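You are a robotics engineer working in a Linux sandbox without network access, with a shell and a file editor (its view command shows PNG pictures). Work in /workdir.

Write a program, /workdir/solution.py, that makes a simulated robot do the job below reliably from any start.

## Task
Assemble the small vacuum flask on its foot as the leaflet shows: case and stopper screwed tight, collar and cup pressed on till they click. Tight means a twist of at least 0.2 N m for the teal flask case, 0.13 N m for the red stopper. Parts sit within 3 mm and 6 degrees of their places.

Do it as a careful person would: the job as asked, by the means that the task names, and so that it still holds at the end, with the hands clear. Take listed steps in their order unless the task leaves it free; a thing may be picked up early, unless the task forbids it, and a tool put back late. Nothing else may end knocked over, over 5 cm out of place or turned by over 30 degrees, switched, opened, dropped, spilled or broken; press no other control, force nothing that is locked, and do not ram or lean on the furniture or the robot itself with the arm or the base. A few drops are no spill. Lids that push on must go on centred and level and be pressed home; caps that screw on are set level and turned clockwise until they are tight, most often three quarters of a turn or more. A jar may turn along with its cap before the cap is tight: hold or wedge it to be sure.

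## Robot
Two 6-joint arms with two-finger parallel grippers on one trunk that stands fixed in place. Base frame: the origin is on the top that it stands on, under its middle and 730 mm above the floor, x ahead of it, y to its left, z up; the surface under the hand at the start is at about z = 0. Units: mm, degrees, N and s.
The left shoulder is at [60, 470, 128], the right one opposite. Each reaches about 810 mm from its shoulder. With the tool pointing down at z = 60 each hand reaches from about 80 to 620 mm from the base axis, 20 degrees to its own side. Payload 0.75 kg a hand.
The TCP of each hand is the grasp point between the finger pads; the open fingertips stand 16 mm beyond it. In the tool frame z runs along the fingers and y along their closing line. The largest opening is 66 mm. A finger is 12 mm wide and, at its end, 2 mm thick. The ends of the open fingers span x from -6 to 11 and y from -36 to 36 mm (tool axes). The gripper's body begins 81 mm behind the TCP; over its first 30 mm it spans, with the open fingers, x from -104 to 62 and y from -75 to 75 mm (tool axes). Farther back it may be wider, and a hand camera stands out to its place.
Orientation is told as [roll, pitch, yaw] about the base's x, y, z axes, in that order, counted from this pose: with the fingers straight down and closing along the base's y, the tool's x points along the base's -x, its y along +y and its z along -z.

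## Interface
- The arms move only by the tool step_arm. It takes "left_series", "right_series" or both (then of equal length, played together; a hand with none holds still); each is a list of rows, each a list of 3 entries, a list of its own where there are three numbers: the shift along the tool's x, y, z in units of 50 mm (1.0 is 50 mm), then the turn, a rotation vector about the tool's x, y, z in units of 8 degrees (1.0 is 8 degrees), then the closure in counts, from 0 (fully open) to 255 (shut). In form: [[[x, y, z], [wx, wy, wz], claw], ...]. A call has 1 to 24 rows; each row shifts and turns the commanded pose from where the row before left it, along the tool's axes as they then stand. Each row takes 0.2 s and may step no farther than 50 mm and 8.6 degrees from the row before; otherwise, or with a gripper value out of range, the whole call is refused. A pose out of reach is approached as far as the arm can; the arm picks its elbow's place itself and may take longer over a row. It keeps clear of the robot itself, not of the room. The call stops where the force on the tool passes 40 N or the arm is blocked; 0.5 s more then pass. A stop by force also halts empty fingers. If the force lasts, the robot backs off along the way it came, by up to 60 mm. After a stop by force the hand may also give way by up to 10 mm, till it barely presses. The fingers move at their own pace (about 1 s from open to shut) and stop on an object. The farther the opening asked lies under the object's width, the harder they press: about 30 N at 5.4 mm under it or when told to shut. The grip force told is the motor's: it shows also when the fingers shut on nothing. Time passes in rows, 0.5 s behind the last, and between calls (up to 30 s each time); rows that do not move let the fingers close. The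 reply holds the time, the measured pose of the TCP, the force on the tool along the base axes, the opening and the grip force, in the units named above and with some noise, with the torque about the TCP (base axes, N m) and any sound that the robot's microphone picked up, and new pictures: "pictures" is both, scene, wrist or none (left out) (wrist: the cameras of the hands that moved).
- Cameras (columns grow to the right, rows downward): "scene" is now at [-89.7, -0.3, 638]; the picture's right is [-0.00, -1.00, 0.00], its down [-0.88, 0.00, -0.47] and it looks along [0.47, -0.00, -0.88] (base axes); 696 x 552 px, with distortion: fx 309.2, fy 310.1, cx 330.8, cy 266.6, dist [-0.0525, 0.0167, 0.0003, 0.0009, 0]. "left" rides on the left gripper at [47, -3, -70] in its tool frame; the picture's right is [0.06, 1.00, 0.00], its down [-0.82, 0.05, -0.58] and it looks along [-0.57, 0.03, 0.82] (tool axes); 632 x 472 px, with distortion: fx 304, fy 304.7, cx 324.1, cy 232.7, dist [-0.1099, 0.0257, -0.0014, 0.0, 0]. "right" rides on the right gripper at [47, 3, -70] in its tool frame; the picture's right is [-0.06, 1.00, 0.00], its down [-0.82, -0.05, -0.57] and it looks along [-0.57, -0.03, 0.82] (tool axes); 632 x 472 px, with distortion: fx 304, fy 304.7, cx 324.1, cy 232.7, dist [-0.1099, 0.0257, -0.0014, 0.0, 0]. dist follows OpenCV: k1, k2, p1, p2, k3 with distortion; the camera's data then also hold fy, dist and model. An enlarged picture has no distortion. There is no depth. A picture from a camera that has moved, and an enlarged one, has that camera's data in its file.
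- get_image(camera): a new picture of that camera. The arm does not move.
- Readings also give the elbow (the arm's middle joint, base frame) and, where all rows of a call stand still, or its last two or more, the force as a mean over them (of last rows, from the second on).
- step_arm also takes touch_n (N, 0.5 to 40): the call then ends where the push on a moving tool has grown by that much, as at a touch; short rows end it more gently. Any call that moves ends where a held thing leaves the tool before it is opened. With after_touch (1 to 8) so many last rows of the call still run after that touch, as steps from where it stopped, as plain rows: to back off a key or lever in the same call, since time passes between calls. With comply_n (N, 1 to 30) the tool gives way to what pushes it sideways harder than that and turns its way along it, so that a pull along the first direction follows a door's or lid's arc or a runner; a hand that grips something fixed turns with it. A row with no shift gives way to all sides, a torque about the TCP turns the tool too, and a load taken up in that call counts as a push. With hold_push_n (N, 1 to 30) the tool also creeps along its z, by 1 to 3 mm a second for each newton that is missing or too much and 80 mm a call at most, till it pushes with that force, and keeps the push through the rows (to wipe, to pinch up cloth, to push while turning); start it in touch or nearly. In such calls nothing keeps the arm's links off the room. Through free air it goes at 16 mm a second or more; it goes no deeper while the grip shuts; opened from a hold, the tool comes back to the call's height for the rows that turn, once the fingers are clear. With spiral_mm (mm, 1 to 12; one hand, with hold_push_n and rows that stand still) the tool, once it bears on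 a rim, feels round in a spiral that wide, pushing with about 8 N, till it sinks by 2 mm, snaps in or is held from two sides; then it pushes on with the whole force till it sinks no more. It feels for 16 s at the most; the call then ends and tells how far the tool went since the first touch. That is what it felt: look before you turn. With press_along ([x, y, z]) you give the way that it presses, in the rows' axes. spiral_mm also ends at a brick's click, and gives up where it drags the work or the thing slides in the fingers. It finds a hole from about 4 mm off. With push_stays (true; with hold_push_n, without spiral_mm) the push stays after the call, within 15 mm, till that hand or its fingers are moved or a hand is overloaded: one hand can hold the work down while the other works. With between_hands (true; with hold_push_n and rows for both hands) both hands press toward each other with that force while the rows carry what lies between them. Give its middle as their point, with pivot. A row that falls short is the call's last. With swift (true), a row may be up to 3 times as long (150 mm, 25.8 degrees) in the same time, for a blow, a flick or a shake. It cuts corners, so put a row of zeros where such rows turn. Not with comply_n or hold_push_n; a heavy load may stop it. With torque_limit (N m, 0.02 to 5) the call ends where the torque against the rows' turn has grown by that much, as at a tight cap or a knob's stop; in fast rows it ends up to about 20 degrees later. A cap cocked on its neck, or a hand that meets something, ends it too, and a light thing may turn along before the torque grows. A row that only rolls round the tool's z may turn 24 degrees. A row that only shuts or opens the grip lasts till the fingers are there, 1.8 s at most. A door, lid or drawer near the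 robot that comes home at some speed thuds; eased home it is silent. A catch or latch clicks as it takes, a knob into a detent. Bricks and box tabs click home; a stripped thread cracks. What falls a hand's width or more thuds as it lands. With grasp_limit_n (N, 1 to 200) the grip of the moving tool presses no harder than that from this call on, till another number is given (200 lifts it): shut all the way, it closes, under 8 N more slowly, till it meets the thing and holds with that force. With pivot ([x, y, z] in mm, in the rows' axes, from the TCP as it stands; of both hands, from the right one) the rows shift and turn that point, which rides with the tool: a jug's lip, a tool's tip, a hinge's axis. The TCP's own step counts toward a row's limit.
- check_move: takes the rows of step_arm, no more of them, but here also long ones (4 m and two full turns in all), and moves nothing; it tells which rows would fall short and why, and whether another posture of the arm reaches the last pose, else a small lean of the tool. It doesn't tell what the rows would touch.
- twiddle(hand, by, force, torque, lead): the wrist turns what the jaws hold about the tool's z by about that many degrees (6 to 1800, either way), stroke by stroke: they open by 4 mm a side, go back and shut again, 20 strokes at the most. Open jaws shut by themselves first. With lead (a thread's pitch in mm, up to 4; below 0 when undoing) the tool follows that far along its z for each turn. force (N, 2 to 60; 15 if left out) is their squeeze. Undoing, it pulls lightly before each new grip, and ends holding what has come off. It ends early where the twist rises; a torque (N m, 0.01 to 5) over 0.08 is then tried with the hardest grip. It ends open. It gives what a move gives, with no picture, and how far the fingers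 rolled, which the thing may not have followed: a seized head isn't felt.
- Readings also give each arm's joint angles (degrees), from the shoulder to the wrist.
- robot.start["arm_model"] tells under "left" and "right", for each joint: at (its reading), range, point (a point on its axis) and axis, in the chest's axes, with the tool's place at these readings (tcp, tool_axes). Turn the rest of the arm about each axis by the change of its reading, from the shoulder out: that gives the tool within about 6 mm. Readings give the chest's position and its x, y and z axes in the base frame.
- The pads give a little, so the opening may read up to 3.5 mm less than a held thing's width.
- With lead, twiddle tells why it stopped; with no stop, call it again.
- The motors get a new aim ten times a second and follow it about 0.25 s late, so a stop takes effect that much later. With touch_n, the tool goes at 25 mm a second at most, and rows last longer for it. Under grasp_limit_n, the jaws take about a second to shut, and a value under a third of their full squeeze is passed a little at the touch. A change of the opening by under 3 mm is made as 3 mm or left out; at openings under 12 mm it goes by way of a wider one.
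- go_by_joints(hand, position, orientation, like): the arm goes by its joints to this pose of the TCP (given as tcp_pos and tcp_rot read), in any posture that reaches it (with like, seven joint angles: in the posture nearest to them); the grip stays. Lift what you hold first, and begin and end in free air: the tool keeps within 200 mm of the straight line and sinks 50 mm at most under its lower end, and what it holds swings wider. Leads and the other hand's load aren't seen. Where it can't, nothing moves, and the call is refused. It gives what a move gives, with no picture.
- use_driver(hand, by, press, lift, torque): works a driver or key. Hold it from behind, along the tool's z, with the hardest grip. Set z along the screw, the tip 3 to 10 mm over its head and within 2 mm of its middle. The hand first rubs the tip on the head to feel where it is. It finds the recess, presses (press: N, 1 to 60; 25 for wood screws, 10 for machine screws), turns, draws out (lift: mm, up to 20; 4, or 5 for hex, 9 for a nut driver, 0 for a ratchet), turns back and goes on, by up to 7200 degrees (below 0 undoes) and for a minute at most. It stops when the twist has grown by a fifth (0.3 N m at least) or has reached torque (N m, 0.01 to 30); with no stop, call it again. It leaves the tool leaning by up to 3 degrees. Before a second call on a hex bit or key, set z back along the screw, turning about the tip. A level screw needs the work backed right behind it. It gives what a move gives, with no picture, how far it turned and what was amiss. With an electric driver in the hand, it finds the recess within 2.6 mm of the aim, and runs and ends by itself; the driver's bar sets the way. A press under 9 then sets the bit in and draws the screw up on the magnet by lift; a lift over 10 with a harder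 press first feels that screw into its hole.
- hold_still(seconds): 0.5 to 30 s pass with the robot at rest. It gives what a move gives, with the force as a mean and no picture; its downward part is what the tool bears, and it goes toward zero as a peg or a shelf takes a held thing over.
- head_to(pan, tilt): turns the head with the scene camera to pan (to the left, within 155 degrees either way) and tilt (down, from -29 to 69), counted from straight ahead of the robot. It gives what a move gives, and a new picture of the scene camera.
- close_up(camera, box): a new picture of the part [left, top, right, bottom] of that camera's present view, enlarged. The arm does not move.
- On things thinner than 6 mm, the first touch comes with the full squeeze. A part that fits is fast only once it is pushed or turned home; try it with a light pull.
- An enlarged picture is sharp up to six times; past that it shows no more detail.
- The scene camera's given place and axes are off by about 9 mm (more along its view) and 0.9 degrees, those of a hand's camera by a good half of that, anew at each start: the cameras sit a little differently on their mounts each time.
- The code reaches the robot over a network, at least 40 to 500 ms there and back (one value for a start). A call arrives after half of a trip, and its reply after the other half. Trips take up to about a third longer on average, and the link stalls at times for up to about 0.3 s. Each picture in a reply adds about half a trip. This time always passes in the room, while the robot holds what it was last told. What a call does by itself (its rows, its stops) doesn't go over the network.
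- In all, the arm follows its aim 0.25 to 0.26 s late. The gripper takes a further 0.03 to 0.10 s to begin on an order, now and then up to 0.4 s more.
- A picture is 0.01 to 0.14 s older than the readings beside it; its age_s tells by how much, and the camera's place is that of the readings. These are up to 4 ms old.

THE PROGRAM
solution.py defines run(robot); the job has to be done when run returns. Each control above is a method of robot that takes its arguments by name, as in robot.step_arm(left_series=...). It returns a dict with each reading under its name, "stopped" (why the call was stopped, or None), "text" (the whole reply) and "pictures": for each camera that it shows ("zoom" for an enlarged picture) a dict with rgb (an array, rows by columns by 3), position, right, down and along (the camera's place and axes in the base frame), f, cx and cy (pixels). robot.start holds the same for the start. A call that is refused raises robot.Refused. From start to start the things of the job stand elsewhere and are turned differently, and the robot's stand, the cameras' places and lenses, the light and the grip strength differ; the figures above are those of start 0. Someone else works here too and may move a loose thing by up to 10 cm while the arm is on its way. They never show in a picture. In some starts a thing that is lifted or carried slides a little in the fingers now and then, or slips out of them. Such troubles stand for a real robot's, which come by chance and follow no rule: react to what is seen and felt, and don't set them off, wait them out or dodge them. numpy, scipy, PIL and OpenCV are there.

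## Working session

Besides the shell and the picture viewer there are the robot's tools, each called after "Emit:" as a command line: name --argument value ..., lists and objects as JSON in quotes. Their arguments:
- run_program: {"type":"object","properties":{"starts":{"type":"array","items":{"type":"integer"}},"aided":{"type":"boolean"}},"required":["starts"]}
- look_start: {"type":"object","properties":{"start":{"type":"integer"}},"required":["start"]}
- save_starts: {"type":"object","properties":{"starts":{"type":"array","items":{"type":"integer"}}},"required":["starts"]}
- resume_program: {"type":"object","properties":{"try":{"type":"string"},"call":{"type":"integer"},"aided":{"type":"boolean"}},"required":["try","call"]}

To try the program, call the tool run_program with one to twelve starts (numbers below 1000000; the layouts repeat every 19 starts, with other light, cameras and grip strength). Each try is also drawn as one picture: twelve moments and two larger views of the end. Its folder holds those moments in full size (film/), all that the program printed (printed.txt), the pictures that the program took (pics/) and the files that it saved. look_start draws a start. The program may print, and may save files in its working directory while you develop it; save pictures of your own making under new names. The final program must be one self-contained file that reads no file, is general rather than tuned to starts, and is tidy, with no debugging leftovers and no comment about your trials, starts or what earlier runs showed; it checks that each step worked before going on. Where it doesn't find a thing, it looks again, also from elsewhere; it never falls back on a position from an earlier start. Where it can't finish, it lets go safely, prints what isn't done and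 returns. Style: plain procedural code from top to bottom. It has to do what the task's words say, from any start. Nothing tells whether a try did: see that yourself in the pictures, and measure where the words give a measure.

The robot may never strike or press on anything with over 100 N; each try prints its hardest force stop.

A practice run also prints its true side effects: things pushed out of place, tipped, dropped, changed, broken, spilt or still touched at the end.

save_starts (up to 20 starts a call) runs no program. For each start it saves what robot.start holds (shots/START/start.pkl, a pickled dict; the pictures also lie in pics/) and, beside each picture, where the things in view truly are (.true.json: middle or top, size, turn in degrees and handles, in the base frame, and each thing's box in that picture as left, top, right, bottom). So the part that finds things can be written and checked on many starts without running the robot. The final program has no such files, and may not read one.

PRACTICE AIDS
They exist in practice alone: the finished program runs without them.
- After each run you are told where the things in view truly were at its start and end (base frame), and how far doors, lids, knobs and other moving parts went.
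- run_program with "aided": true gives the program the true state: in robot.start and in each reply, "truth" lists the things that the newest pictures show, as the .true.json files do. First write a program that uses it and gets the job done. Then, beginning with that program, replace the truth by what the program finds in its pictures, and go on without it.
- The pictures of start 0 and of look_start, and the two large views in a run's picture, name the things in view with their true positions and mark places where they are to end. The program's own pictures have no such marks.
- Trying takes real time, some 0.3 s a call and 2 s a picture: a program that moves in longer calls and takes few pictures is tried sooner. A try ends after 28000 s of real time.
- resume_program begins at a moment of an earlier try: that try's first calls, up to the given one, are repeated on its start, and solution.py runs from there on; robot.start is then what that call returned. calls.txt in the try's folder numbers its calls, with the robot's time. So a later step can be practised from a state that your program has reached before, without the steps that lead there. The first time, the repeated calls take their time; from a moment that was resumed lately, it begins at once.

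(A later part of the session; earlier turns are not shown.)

```bash
cd /workdir; for k in 0 1 2 3; do echo == $k; grep -h "^!!\|SEATED\|< plan_move" runs/028_start$k/dev.txt | cut -c1-170; done
```

```text
== 0
!! Trouble: the left camera did not make out the plate.
!! Trouble: the left camera did not make out the plate.
!! Trouble: the left camera did not make out the plate.
!! Trouble: the left camera did not make out the plate.
!! Trouble: the left camera did not make out the plate.
!! Trouble: the left camera did not make out the plate.
!! Trouble: the left camera did not make out the plate.
!! Trouble: the left camera did not make out the plate.
!! Trouble: the left camera did not make out the plate.
!! Trouble: the left camera did not make out the plate.
!! Trouble: the left camera did not make out the plate.
!! Trouble: the left camera did not make out the plate.
!! Trouble: the left camera did not make out the plate.
!! Not done: cushion, liner, ring, seal, case, collar, stopper, cup.
== 1
< plan_move ({'part': 'cushion', 'width': 40, 'tilt': 30, 'opening': 58, 'cost': np.float64(1.1504503251815725), 'hand': 'left', 'turn': 200}, None) cpu 0.9
SEATED cushion 0 True [ 1.1 -0.4  0.4] 0.3 ([251.0, -20.0, 27.0], 0)
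< plan_move ({'part': 'liner', 'width': 47, 'tilt': -70, 'opening': 65, 'cost': np.float64(0.7437850007321399), 'hand': 'right', 'turn': 180}, None) cpu 0.9
SEATED liner 0 True [ 0.2 -1.2 -1.7] 1.1 ([252.0, -21.0, 99.0], 0)
< plan_move ({'part': 'ring', 'width': 51, 'tilt': 10, 'opening': 66, 'cost': np.float64(0.8656854150746269), 'hand': 'left', 'turn': 320}, None) cpu 0.9
SEATED ring 0 True [0.5 0.6 0.7] 0.7 ([252.0, -21.0, 152.0], 1)
< plan_move ({'part': 'seal', 'width': 9, 'tilt': -20, 'opening': 27, 'cost': np.float64(2.4222264499149824), 'hand': 'left', 'turn': 50}, None) cpu 1.3
SEATED seal 0 True [-0.5 -0.1  0.9] 0.1 ([251.0, -21.0, 172.0], 0)
< plan_move ({'part': 'case', 'width': 59, 'tilt': -90, 'opening': 66, 'cost': np.float64(1.267551284871089), 'hand': 'right', 'turn': 180}, None) cpu 0.5
SEATED case 8 True [ 0.1 -0.1  7.9] 0.6 ([256.0, -10.0, 113.0], 0)
SEATED case 0 True [0.2 0.1 0.6] 0.9 ([256.0, -10.0, 105.0], 0)
< plan_move ({'part': 'collar', 'width': 49, 'tilt': 20, 'opening': 66, 'cost': np.float64(0.8857300835978176), 'hand': 'left', 'turn': 290}, None) cpu 0.7
SEATED collar 1.3 True [0.1 0.1 1.6] 0.5 ([250.0, -20.0, 194.0], 0)
!! Trouble: neither hand reaches the collar from above.
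SEATED collar 1.3 True [-1.1  0.1  2. ] 0.5 ([250.0, -20.0, 194.0], 0)
SEATED collar 0 True [-0.5 -0.6 -0.3] 1.0 ([250.0, -20.0, 193.0], 0)
< plan_move ({'part': 'stopper', 'width': 37, 'tilt': 20, 'opening': 55, 'cost': np.float64(1.0989704812406855), 'hand': 'right', 'turn': 130}, None) cpu 0.5
SEATED stopper 10 True [-0.7  0.1  9.1] 0.6 ([250.0, -20.0, 212.0], 0)
SEATED stopper 0 True [-0.4 -0.7 -0.4] 0.9 ([250.0, -20.0, 203.0], 0)
< plan_move ({'part': 'cup', 'width': 59, 'tilt': -20, 'opening': 66, 'cost': np.float64(0.7804271667906297), 'hand': 'right', 'turn': 30}, None) cpu 0.6
!! Trouble: the cup slipped out of the fingers.
< plan_move ({'part': 'cup', 'width': 59, 'tilt': 10, 'opening': 66, 'cost': np.float64(0.2735414693589824), 'hand': 'right', 'turn': 50}, None) cpu 0.8
SEATED cup 1.5 True [-0.2  0.2  2.1] 0.8 ([250.0, -20.0, 195.0], 0)
!! Trouble: neither hand reaches the cup from above.
!! The stopper has left its place.
!! The collar has left its place.
== 2
< plan_move ({'part': 'cushion', 'width': 40, 'tilt': -40, 'opening': 58, 'cost': np.float64(2.281952567911373), 'hand': 'left', 'turn': 310}, None) cpu 0.3
SEATED cushion 0 True [ 0.2 -0.7  0.9] 0.2 ([200.0, 30.0, 27.0], 0)
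< plan_move ({'part': 'liner', 'width': 29.5, 'tilt': -90, 'opening': 40, 'cost': np.float64(8.65162024323751), 'hand': 'left', 'turn': 230}, None) cpu 0.4
SEATED liner 0 True [ 0.1 -0.4  0.6] 0.8 ([200.0, 29.0, 99.0], 0)
< plan_move ({'part': 'ring', 'width': 51, 'tilt': -20, 'opening': 66, 'cost': np.float64(1.2975671340980606), 'hand': 'left', 'turn': 330}, None) cpu 1.1
!! Trouble: the fingers missed the ring.
< plan_move ({'part': 'ring', 'width': 51, 'tilt': -20, 'opening': 66, 'cost': np.float64(1.2919659075961847), 'hand': 'left', 'turn': 330}, None) cpu 1.1
SEATED ring 0 True [ 0.  -0.1  1.4] 0.3 ([200.0, 29.0, 152.0], 0)
< plan_move ({'part': 'seal', 'width': 9, 'tilt': 10, 'opening': 27, 'cost': np.float64(0.9864099187628863), 'hand': 'left', 'turn': 50}, None) cpu 1.5
SEATED seal 0 True [0.2 0.6 0.6] 0.2 ([200.0, 29.0, 172.0], 0)
< plan_move ({'part': 'case', 'width': 59, 'tilt': -70, 'opening': 66, 'cost': np.float64(0.7483647226027057), 'hand': 'right', 'turn': 180}, None) cpu 0.5
SEATED case 8 True [ 0.2 -0.3  8. ] 0.2 ([204.0, 41.0, 113.0], 0)
!! Trouble: neither hand reaches the case from above.
SEATED case 8 True [-0.5 -0.4  8. ] 0.2 ([204.0, 41.0, 113.0], 0)
SEATED case 0 True [ 0.3 -0.   0.6] 0.0 ([204.0, 41.0, 105.0], 0)
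< plan_move ({'part': 'collar', 'width': 49, 'tilt': 30, 'opening': 66, 'cost': np.float64(1.1119497294837442), 'hand': 'left', 'turn': 230}, None) cpu 0.8
SEATED collar 1.3 True [-0.1  0.3  1.5] 0.1 ([200.0, 30.0, 194.0], 0)
SEATED collar 0 True [-0.1 -0.1  0.4] 0.7 ([200.0, 30.0, 193.0], 0)
< plan_move ({'part': 'stopper', 'width': 37, 'tilt': 20, 'opening': 55, 'cost': np.float64(0.6852673167803996), 'hand': 'right', 'turn': 130}, None) cpu 1.0
SEATED stopper 10 True [ 0.4 -0.1  9.2] 0.3 ([200.0, 30.0, 212.0], 0)
!! Trouble: neither hand reaches the stopper from above.
SEATED stopper 10 True [0.3 0.3 9.3] 0.3 ([200.0, 30.0, 212.0], 0)
SEATED stopper 0 True [ 0.2  0.6 -0. ] 0.4 ([200.0, 30.0, 203.0], 0)
< plan_move ({'part': 'cup', 'width': 59, 'tilt': 30, 'opening': 66, 'cost': np.float64(1.1519254347313368), 'hand': 'right', 'turn': 180}, None) cpu 0.3
!! Trouble: the cup slipped out of the fingers.
< plan_move ({'part': 'cup', 'width': 59, 'tilt': -30, 'opening': 66, 'cost': np.float64(1.3616771658497764), 'hand': 'right', 'turn': 60}, None) cpu 0.4
!! Trouble: the cup is not where it was.
< plan_move ({'part': 'cup', 'width': 59, 'tilt': -50, 'opening': 66, 'cost': np.float64(1.663432148354154), 'hand': 'right', 'turn': 60}, None) cpu 0.4
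!! Trouble: the cup is not where it was.
< plan_move ({'part': 'cup', 'width': 59, 'tilt': -30, 'opening': 66, 'cost': np.float64(2.3532076944664597), 'hand': 'right', 'turn': 60}, None) cpu 0.4
!! Trouble: the cup is not where it was.
< plan_move ({'part': 'cup', 'width': 59, 'tilt': 40, 'opening': 66, 'cost': np.float64(2.541268462866085), 'hand': 'right', 'turn': 190}, None) cpu 0.4
!! Trouble: the cup is not where it was.
< plan_move ({'part': 'cup', 'width': 59, 'tilt': -50, 'opening': 66, 'cost': np.float64(2.6637538252886386), 'hand': 'right', 'turn': 60}, None) cpu 0.4
!! Trouble: the cup is not where it was.
< plan_move ({'part': 'cup', 'width': 59, 'tilt': 20, 'opening': 66, 'cost': np.float64(3.1581188495418453), 'hand': 'right', 'turn': 230}, None) cpu 0.5
!! Trouble: the cup is not where it was.
< plan_move ({'part': 'cup', 'width': 59, 'tilt': -30, 'opening': 66, 'cost': np.float64(3.3405923083195006), 'hand': 'right', 'turn': 60}, None) cpu 0.5
!! Trouble: the cup does not go into its seat.
!! Trouble: neither hand can take the cup where it lies.
!! Trouble: neither hand can take the cup where it lies.
!! Not done: cup.
== 3
< plan_move ({'part': 'cushion', 'width': 40, 'tilt': 10, 'opening': 58, 'cost': np.float64(0.48193380244022643), 'hand': 'left', 'turn': 310}, None) cpu 0.9
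SEATED cushion 0 True [-0.1 -0.5  0.9] 0.2 ([300.0, 29.0, 27.0], 0)
< plan_move ({'part': 'liner', 'width': 47, 'tilt': -70, 'opening': 65, 'cost': np.float64(0.690552790623041), 'hand': 'left', 'turn': 180}, None) cpu 1.0
SEATED liner 0 True [ 0.5 -0.7  0.9] 0.3 ([300.0, 29.0, 99.0], 0)
< plan_move ({'part': 'ring', 'width': 51, 'tilt': 10, 'opening': 66, 'cost': np.float64(0.9763150082670897), 'hand': 'left', 'turn': 320}, None) cpu 1.0
SEATED ring 0 True [-0.   0.3  0.7] 0.4 ([300.0, 29.0, 152.0], 0)
< plan_move ({'part': 'seal', 'width': 9, 'tilt': 10, 'opening': 27, 'cost': np.float64(0.9063484509911172), 'hand': 'left', 'turn': 330}, None) cpu 1.6
SEATED seal 0 True [0.1 0.3 0.7] 0.1 ([301.0, 29.0, 172.0], 0)
< plan_move ({'part': 'case', 'width': 59, 'tilt': -70, 'opening': 66, 'cost': np.float64(0.6173958631767338), 'hand': 'right', 'turn': 180}, None) cpu 0.5
SEATED case 8 True [-0.   0.1  7.5] 0.1 ([308.0, 39.0, 113.0], 0)
!! Trouble: neither hand reaches the case from above.
SEATED case 8 True [-0.4  0.5  7.5] 0.1 ([308.0, 39.0, 113.0], 0)
SEATED case 0 True [ 0.1 -0.1  0.3] 0.4 ([307.0, 39.0, 105.0], 0)
< plan_move ({'part': 'collar', 'width': 49, 'tilt': 10, 'opening': 66, 'cost': np.float64(0.4511533152010555), 'hand': 'left', 'turn': 300}, None) cpu 0.9
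!! Trouble: the collar is not where it was.
< plan_move ({'part': 'collar', 'width': 49, 'tilt': 30, 'opening': 66, 'cost': np.float64(1.1079809492133235), 'hand': 'left', 'turn': 210}, None) cpu 0.9
SEATED collar 1.3 True [-0.1 -0.1  2.1] 0.2 ([300.0, 30.0, 194.0], 0)
!! Trouble: neither hand reaches the collar from above.
SEATED collar 1.3 True [-0.6 -0.1  2.1] 0.1 ([300.0, 30.0, 194.0], 0)
!! Trouble: neither hand reaches the collar from above.
SEATED collar 1.3 True [-0.6 -0.1  2.1] 0.1 ([300.0, 30.0, 194.0], 0)
!! Trouble: neither hand reaches the collar from above.
SEATED collar 1.3 True [-0.6 -0.1  2.1] 0.1 ([300.0, 30.0, 194.0], 0)
!! Trouble: neither hand reaches the collar from above.
SEATED collar 1.3 True [-0.6 -0.1  2.1] 0.1 ([300.0, 30.0, 194.0], 0)
!! Trouble: neither hand reaches the collar from above.
SEATED collar 1.3 True [-0.6 -0.1  2.1] 0.1 ([300.0, 30.0, 194.0], 0)
!! Trouble: neither hand reaches the collar from above.
SEATED collar 1.3 True [-0.5 -0.1  2.1] 0.1 ([300.0, 30.0, 194.0], 0)
!! Trouble: neither hand reaches the collar from above.
SEATED collar 1.3 True [-0.5 -0.1  2.1] 0.1 ([300.0, 30.0, 194.0], 0)
!! Trouble: neither hand reaches the collar from above.
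SEATED collar 1.3 True [-0.5 -0.1  2.1] 0.1 ([300.0, 30.0, 194.0], 0)
!! Trouble: neither hand reaches the collar from above.
SEATED collar 1.3 True [-0.5 -0.1  2. ] 0.1 ([300.0, 30.0, 194.0], 0)
!! Trouble: neither hand reaches the collar from above.
SEATED collar 1.3 True [-0.5 -0.1  2. ] 0.1 ([300.0, 30.0, 194.0], 0)
!! Trouble: neither hand reaches the collar from above.
!! Not done: collar, stopper, cup.
```

```bash
cd /workdir && ls src runs | head -80 && wc -l src/*.py && cat build.sh && cat src/10_geometry.py src/20_estimate.py
```

```text
runs:
002_start0
003_start0
004_start0
005_start15
005_start3
006_start0
006_start16
007_start0
008_start7
009_start7
010_start19
010_start20
010_start21
010_start22
010_start23
010_start24
010_start25
010_start26
010_start27
010_start28
011_start29
011_start30
011_start31
011_start32
011_start33
011_start34
011_start35
011_start36
011_start37
012_start0
012_start5
013_start0
013_start5
014_start0
014_start5
015_start0
016_start0
016_start5
017_start5
018_start0
018_start5
019_start0
019_start5
020_start5
021_start5
022_start5
023_start5
024_start5
025_start5
026_start5
027_start5
028_start0
028_start1
028_start2
028_start3

src:
10_geometry.py
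20_estimate.py
30_outline.py
40_find.py
50_motion.py
60_plan.py
70_look.py
80_steps.py
  171 src/10_geometry.py
  139 src/20_estimate.py
  278 src/30_outline.py
  166 src/40_find.py
  144 src/50_motion.py
  300 src/60_plan.py
  151 src/70_look.py
  281 src/80_steps.py
 1630 total
#!/bin/sh
# usage: build.sh [extra files...]
cd /workdir; cat src/[0-9]*.py > core.py; cat core.py "$@" > solution.py; python3 -m py_compile solution.py
"""Assemble the small vacuum flask on its foot.

Everything is measured by matching the outlines of known shapes to the edges in the
pictures. One Kalman filter holds the poses of the parts, the places of the cameras and
the errors of both arms, so every picture also refines the calibration.

Units are mm and degrees. A pose is a 4 x 4 matrix in the base frame. A part's own frame
has its origin in the middle of its lower end and z along its axis, as it sits in the flask.
"""
import warnings
from copy import copy, deepcopy
from functools import lru_cache
from itertools import islice, product
from types import SimpleNamespace

import cv2
import numpy as np
from numpy.linalg import inv, norm
from scipy.spatial.transform import Rotation

HANDS = ("left", "right")
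PARTS = ("cushion", "liner", "ring", "seal", "case", "collar", "stopper", "cup")
SOFT = ("cushion", "seal")

# Sections (radius, height) of the round things, counter-clockwise.
PROFILE = {
    "foot": [(0, 5), (33.5, 5), (33.5, 17.2), (24.95, 17.2), (24.95, 26.6), (21.85, 26.6),
             (20.6, 25.3), (20.6, 16.5), (0, 16.5)],
    "stand": [(0, 0), (31, 0), (31, 42), (24.5, 42), (24.5, 15), (0, 15)],
    "cushion": [(6.9, 0), (18.5, 0), (20, 1.5), (20, 18), (19, 19), (11, 19), (6.9, 15)],
    "liner": [(0, 0), (2.3, 0), (5, 6), (5.8, 13.5), (17, 13.5), (21.3, 16.5), (23.5, 22),
              (23.5, 117), (22, 120.3), (15.6, 128), (14.6, 130.5), (14.6, 151), (12, 151),
              (12, 130), (0, 130)],
    "ring": [(21, 0), (25.5, 0), (25.5, 9), (23, 13), (15.55, 13), (15.55, 5.1)],
    "seal": [(15.7, 0), (19, 0), (19, 10), (18, 11), (11.5, 11), (11.5, 8.3), (15.7, 8.3)],
    "case": [(27, 0), (29.5, 0), (29.5, 147), (26, 147), (26, 157), (22.45, 157),
             (22.45, 176), (17, 176), (17, 157), (27, 144)],
    "collar": [(12.9, 0), (16.05, 0), (16.05, 11), (23, 11), (24.5, 21), (14.9, 21),
               (12.9, 19)],
    "stopper": [(0, 0), (12, 0), (12, 13), (18.5, 13), (18.5, 28), (17.5, 29), (0, 29)],
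    "cup": [(27, 0), (29.5, 0), (29.5, 40.7), (24, 58), (0, 58), (0, 55), (22, 55),
            (27, 40.7)],
}
RADIUS = {name: max(r for r, z in section) for name, section in PROFILE.items()}
HEIGHT = {name: max(z for r, z in section) for name, section in PROFILE.items()}

# The plate under the foot and its four clamps, as (low corner, high corner).
PLATE = np.array([[(-50, -55, 0), (50, 55, 5)],
                  [(33.2, -12, 5), (44, 12, 14.2)], [(-44, -12, 5), (-33.2, 12, 14.2)],
                  [(-12, 33.2, 5), (12, 44, 14.2)], [(-12, -44, 5), (12, -33.2, 14.2)]])


# ---------------------------------------------------------------- poses

def frame(place=(0, 0, 0), turn=(0, 0, 0)):
    """The pose with this position and rotation vector."""
    pose = np.eye(4)
    pose[:3, :3] = cv2.Rodrigues(np.radians(np.array(turn, float)))[0]
    pose[:3, 3] = place
    return pose


def nudged(pose, step):
    """The pose after a shift and a turn along its own axes."""
    return pose @ frame(step[:3], step[3:])


def gap(start, end):
    """The shift and turn, along the first pose's axes, that lead to the second."""
    step = inv(start) @ end
    return np.r_[step[:3, 3], Rotation.from_matrix(step[:3, :3]).as_rotvec(degrees=True)]


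def apply(pose, points):
    return np.asarray(points, float) @ pose[:3, :3].T + pose[:3, 3]


def lifted(pose, height):
    return frame((0, 0, height)) @ pose


def angle(a, b):
    return np.degrees(np.arccos(np.clip(np.dot(a, b) / (norm(a) * norm(b)), -1, 1)))


# ---------------------------------------------------------------- the arms

SHOULDER = {"left": np.array([60.0, 470, 128]), "right": np.array([60.0, -470, 128])}
JOINT_SIGN = {"left": np.array([-1, 1, 1, -1, 1, -1]), "right": np.ones(6)}
JOINT_AXIS = np.eye(3)[[2, 1, 1, 0, 1, 0]]
JOINT_STEP = np.array([(0, 0, 0), (0, 0, 0), (59.55, 0, 300), (300, 0, 0), (0, 0, 0), (0, 0, 0)])
# The camera's post with its socket, and the arms' sockets, as (one end, other end, radius).
TRUNK = [((0, 0, 0), (0, 0, 10), 58), ((0, 0, 10), (0, 0, 55), 45),
         ((0, 0, 55), (-120, 0, 450), 24),
         ((60, 470, 0), (60, 470, 15), 115), ((60, -470, 0), (60, -470, 15), 115),
         ((60, 470, 15), (60, 470, 150), 75), ((60, -470, 15), (60, -470, 150), 75)]
FLANGE = frame((199.8, 0, 0), (0, 90, 0))
DOWN = frame(turn=(0, 180, 0))

# A finger's cross-sections (z, least x, most x, thickness), and the gripper's body as boxes.
FINGER = np.array([(16.5, -1, 8.5, 2), (6, -5.5, 10.5, 8), (-12, -12, 13, 16), (-45, -20, 20, 26),
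                   (-81, -25, 25, 32)])
PALM = np.array([[(-35, -75, -111), (35, 75, -81)], [(-104, -35, -140), (0, 35, -92)],
                 [(-40, -35, -200), (40, 35, -111)], [(35, -25, -105), (62, 25, -65)]])

# The joint ranges in use: they keep the elbows off the trunk and the room beside the table.
JOINT_LOW = np.array([-40, -28, 17, -150, 12, -171])
JOINT_HIGH = np.array([75.5, 66, 170, 150, 122, 171])


def link_poses(hand, joints):
    """The poses of the six joints and of the tool."""
    pose, poses = frame(SHOULDER[hand]), []
    turns = JOINT_SIGN[hand] * joints - [0, 0, 90, 0, 0, 0]
    for step, axis, turn in zip(JOINT_STEP, JOINT_AXIS, turns):
        pose = pose @ frame(step, axis * turn)
        poses.append(pose)
    return poses + [pose @ FLANGE]


def joints_for(hand, tool):
    """The joint angles that put the tool there; the arm stretches toward what is too far."""
    wrist = tool[:3, 3] - FLANGE[0, 3] * tool[:3, 2] - SHOULDER[hand]
    upper, fore, far = norm(JOINT_STEP[2]), JOINT_STEP[3, 0], norm(wrist)
    at_shoulder, at_elbow = np.degrees(np.arccos(np.clip(
        [(upper ** 2 + far ** 2 - fore ** 2) / (2 * upper * far),
         (upper ** 2 + fore ** 2 - far ** 2) / (2 * upper * fore)], -1, 1)))
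    crank = angle(JOINT_STEP[2], (0, 0, 1))
    waist = np.degrees(np.arctan2(wrist[1], wrist[0]))
    shoulder = angle(wrist, (0, 0, 1)) - at_shoulder - crank
    elbow = 180 - at_elbow + crank
    forearm = frame(turn=(0, 0, waist)) @ frame(turn=(0, shoulder + elbow - 90, 0))
    rest = forearm[:3, :3].T @ tool[:3, :3] @ FLANGE[:3, :3].T
    roll, bend, spin = np.degrees([np.arctan2(rest[1, 0], -rest[2, 0]),
                                   np.arccos(np.clip(rest[0, 0], -1, 1)),
                                   np.arctan2(rest[0, 1], rest[0, 2])])
    return JOINT_SIGN[hand] * np.array([waist, shoulder, elbow, roll, bend, spin])


def joint_loads(hand, joints):
    """The pull of gravity on each joint, in units of roughly the forearm's."""
    poses = link_poses(hand, joints)
    masses = ((2, 0.3, poses[2][:3, 3]), (3, 0.7, poses[3][:3, 3]),
              (6, 0.5, apply(poses[6], (-20, 0, 0))))
    loads = np.zeros(6)
    for j in range(6):
        axis = poses[j][:3, :3] @ JOINT_AXIS[j] * JOINT_SIGN[hand][j]
        arm = sum(mass * (place - poses[j][:3, 3]) for link, mass, place in masses if link > j)
        loads[j] = (axis[1] * arm[0] - axis[0] * arm[1]) / 300
    return loads


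def joint_errors(hand, joints, errors):
    """How far the true joint angles lie from those read: offsets, flex and a local rest."""
    return errors[:6] + errors[6:12] * joint_loads(hand, joints) + errors[12:]


def hand_boxes(opening):
    """The gripper as boxes in the tool frame: eight for the fingers, then its body."""
    fingers = []
    for (far, *_), (near, x0, x1, thick) in zip(FINGER, FINGER[1:]):
        fingers += [[(x0, opening / 2, near), (x1, opening / 2 + thick, far)],
                    [(x0, -opening / 2 - thick, near), (x1, -opening / 2, far)]]
    return np.r_[fingers, PALM]


def leaning(tilt, heading=0):
    """A tool pointing down, then tilted toward the heading; above 0 its camera goes under."""
    return frame(turn=(0, 0, heading)) @ frame(turn=(0, -tilt, 0)) @ DOWN


# ---------------------------------------------------------------- the estimate

ARM_ERRORS = np.r_[np.zeros(6), 0, 0.45, -0.6, 2.5, 2, 0, np.zeros(6)]
ARM_DOUBT = np.r_[2, 2, 2, 4, 2, 2, 0, 0.3, 0.5, 1.2, 1, 0, 0.04, 0.04, 0.05, 0.12, 0.1, 0.1]


def new_job(robot):
    """All that is known: readings, poses with their parents, and their joint covariance."""
    job = SimpleNamespace(robot=robot, slot={}, pose={}, parent={}, tool={}, joints={},
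                          opening={}, held_width=0, aim={}, claw={hand: 0 for hand in HANDS},
                          errors={hand: ARM_ERRORS.copy() for hand in HANDS},
                          lens={}, tiles=[], leaflet=None, calibrated=[], done=[], failed=[], heard="")
    size = 0
    for name in HANDS + ("left camera", "right camera", "scene camera", *PROFILE):
        count = len(ARM_ERRORS) if name in HANDS else 6
        job.slot[name] = np.arange(size, size + count)
        size += count
    job.cover = np.zeros((size, size))
    take_readings(job, robot.start)
    for hand in HANDS:
        job.cover[job.slot[hand], job.slot[hand]] = ARM_DOUBT ** 2
        mount = inv(job.tool[hand]) @ camera_pose(robot.start["pictures"][hand])
        put(job, hand + " camera", hand, mount, [4.5, 4.5, 4.5, 0.6, 0.6, 0.6])
        job.aim[hand] = None
    return job


def imagined(job):
    """A copy of what is known, to try something out on."""
    return SimpleNamespace(**{key: value if key in ("robot", "reply", "lens") else deepcopy(value)
                              for key, value in vars(job).items()})


def camera_pose(picture):
    pose = frame(picture["position"])
    axes = np.column_stack([picture["right"], picture["down"], picture["along"]])
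    pose[:3, :3] = Rotation.from_matrix(axes).as_matrix()
    return pose


def take_readings(job, reply):
    """Note where the arms are; their local errors are forgotten as far as they have moved."""
    for hand in HANDS:
        tool = frame(reply[hand + "_tcp_pos"])
        turn = Rotation.from_euler("xyz", reply[hand + "_tcp_rot"], degrees=True)
        tool[:3, :3] = turn.as_matrix() @ DOWN[:3, :3]
        joints = joints_for(hand, tool)
        keep = np.exp(-(norm(joints - job.joints.get(hand, joints)) / 50) ** 1.5)
        local = job.slot[hand][12:]
        job.errors[hand][12:] *= keep
        job.cover[local] *= keep
        job.cover[:, local] *= keep
        job.cover[local, local] += (1 - keep ** 2) * ARM_DOUBT[12:] ** 2
        job.tool[hand], job.joints[hand] = tool, joints
        job.opening[hand] = reply[hand + "_opening"]
    job.reply = reply


def put(job, name, parent, pose, doubt, about=None):
    """Believe that a thing is at this pose on its parent, give or take the doubt."""
    job.pose[name], job.parent[name] = pose, parent
    job.cover[job.slot[name]] = job.cover[:, job.slot[name]] = 0
    loosen(job, name, doubt, about)


def forget(job, name):
    del job.pose[name], job.parent[name]


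def load_of(job, hand):
    return next((part for part in PARTS if job.parent.get(part) == hand), None)


def loosen(job, name, doubt, about=None):
    """Allow for shifts and turns of this size along the thing's axes, or those of `about`."""
    between = np.eye(4) if about is None else inv(job.pose[name]) @ about
    turn, root = between[:3, :3], np.zeros((6, 6))
    root[:3, :3] = root[3:, 3:] = turn
    root[:3, 3:] = np.radians(np.cross(between[:3, 3], turn.T).T)
    job.cover[np.ix_(job.slot[name], job.slot[name])] += root * np.square(doubt) @ root.T


def middle(name, pose):
    return apply(pose, (0, 0, HEIGHT[name] / 2))


def put_on_table(job, name, pose, shift, turn):
    put(job, name, None, pose, [shift, shift, 0.1, 0.1, 0.1, turn], frame(middle(name, pose)))


def tool_at(job, hand, joints, change=0):
    """The true pose of the tool when the joints read so."""
    return link_poses(hand, joints + joint_errors(hand, joints, job.errors[hand] + change))[6]


def reading_for(job, hand, tool):
    """What the joints have to read for the tool to be truly there."""
    joints = joints_for(hand, tool)
    return joints - joint_errors(hand, joints, job.errors[hand])


def where(job, name, change=None):
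    """A thing's pose in the base frame, optionally after a change of the estimate."""
    if name is None:
        return np.eye(4)
    own = np.zeros(len(job.slot[name])) if change is None else change[job.slot[name]]
    if name in HANDS:
        return tool_at(job, name, job.joints[name], own)
    return where(job, job.parent[name], change) @ nudged(job.pose[name], own)


def relation(job, viewer, name):
    """A thing's pose as seen from another, and how that depends on the estimate."""
    pose = inv(where(job, viewer)) @ where(job, name)
    slope = np.zeros((6, len(job.cover)))
    for link in (viewer, name):
        while link is not None:
            for i in job.slot[link]:
                if job.cover[i, i] > 0:
                    change = np.zeros(len(job.cover))
                    change[i] = 0.01
                    moved = inv(where(job, viewer, change)) @ where(job, name, change)
                    slope[:, i] = gap(pose, moved) / 0.01
            link = job.parent.get(link)
    return pose, slope


def absorb(job, fit):
    """Correct the whole estimate by what the match of one outline has shown."""
    gain = job.cover @ fit.slope.T @ inv(fit.before)
    change = gain @ fit.step
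    job.cover -= gain @ (fit.before - fit.after) @ gain.T
    job.cover = (job.cover + job.cover.T) / 2
    for hand in HANDS:
        job.errors[hand] += change[job.slot[hand]]
    for name in job.pose:
        job.pose[name] = nudged(job.pose[name], change[job.slot[name]])
```

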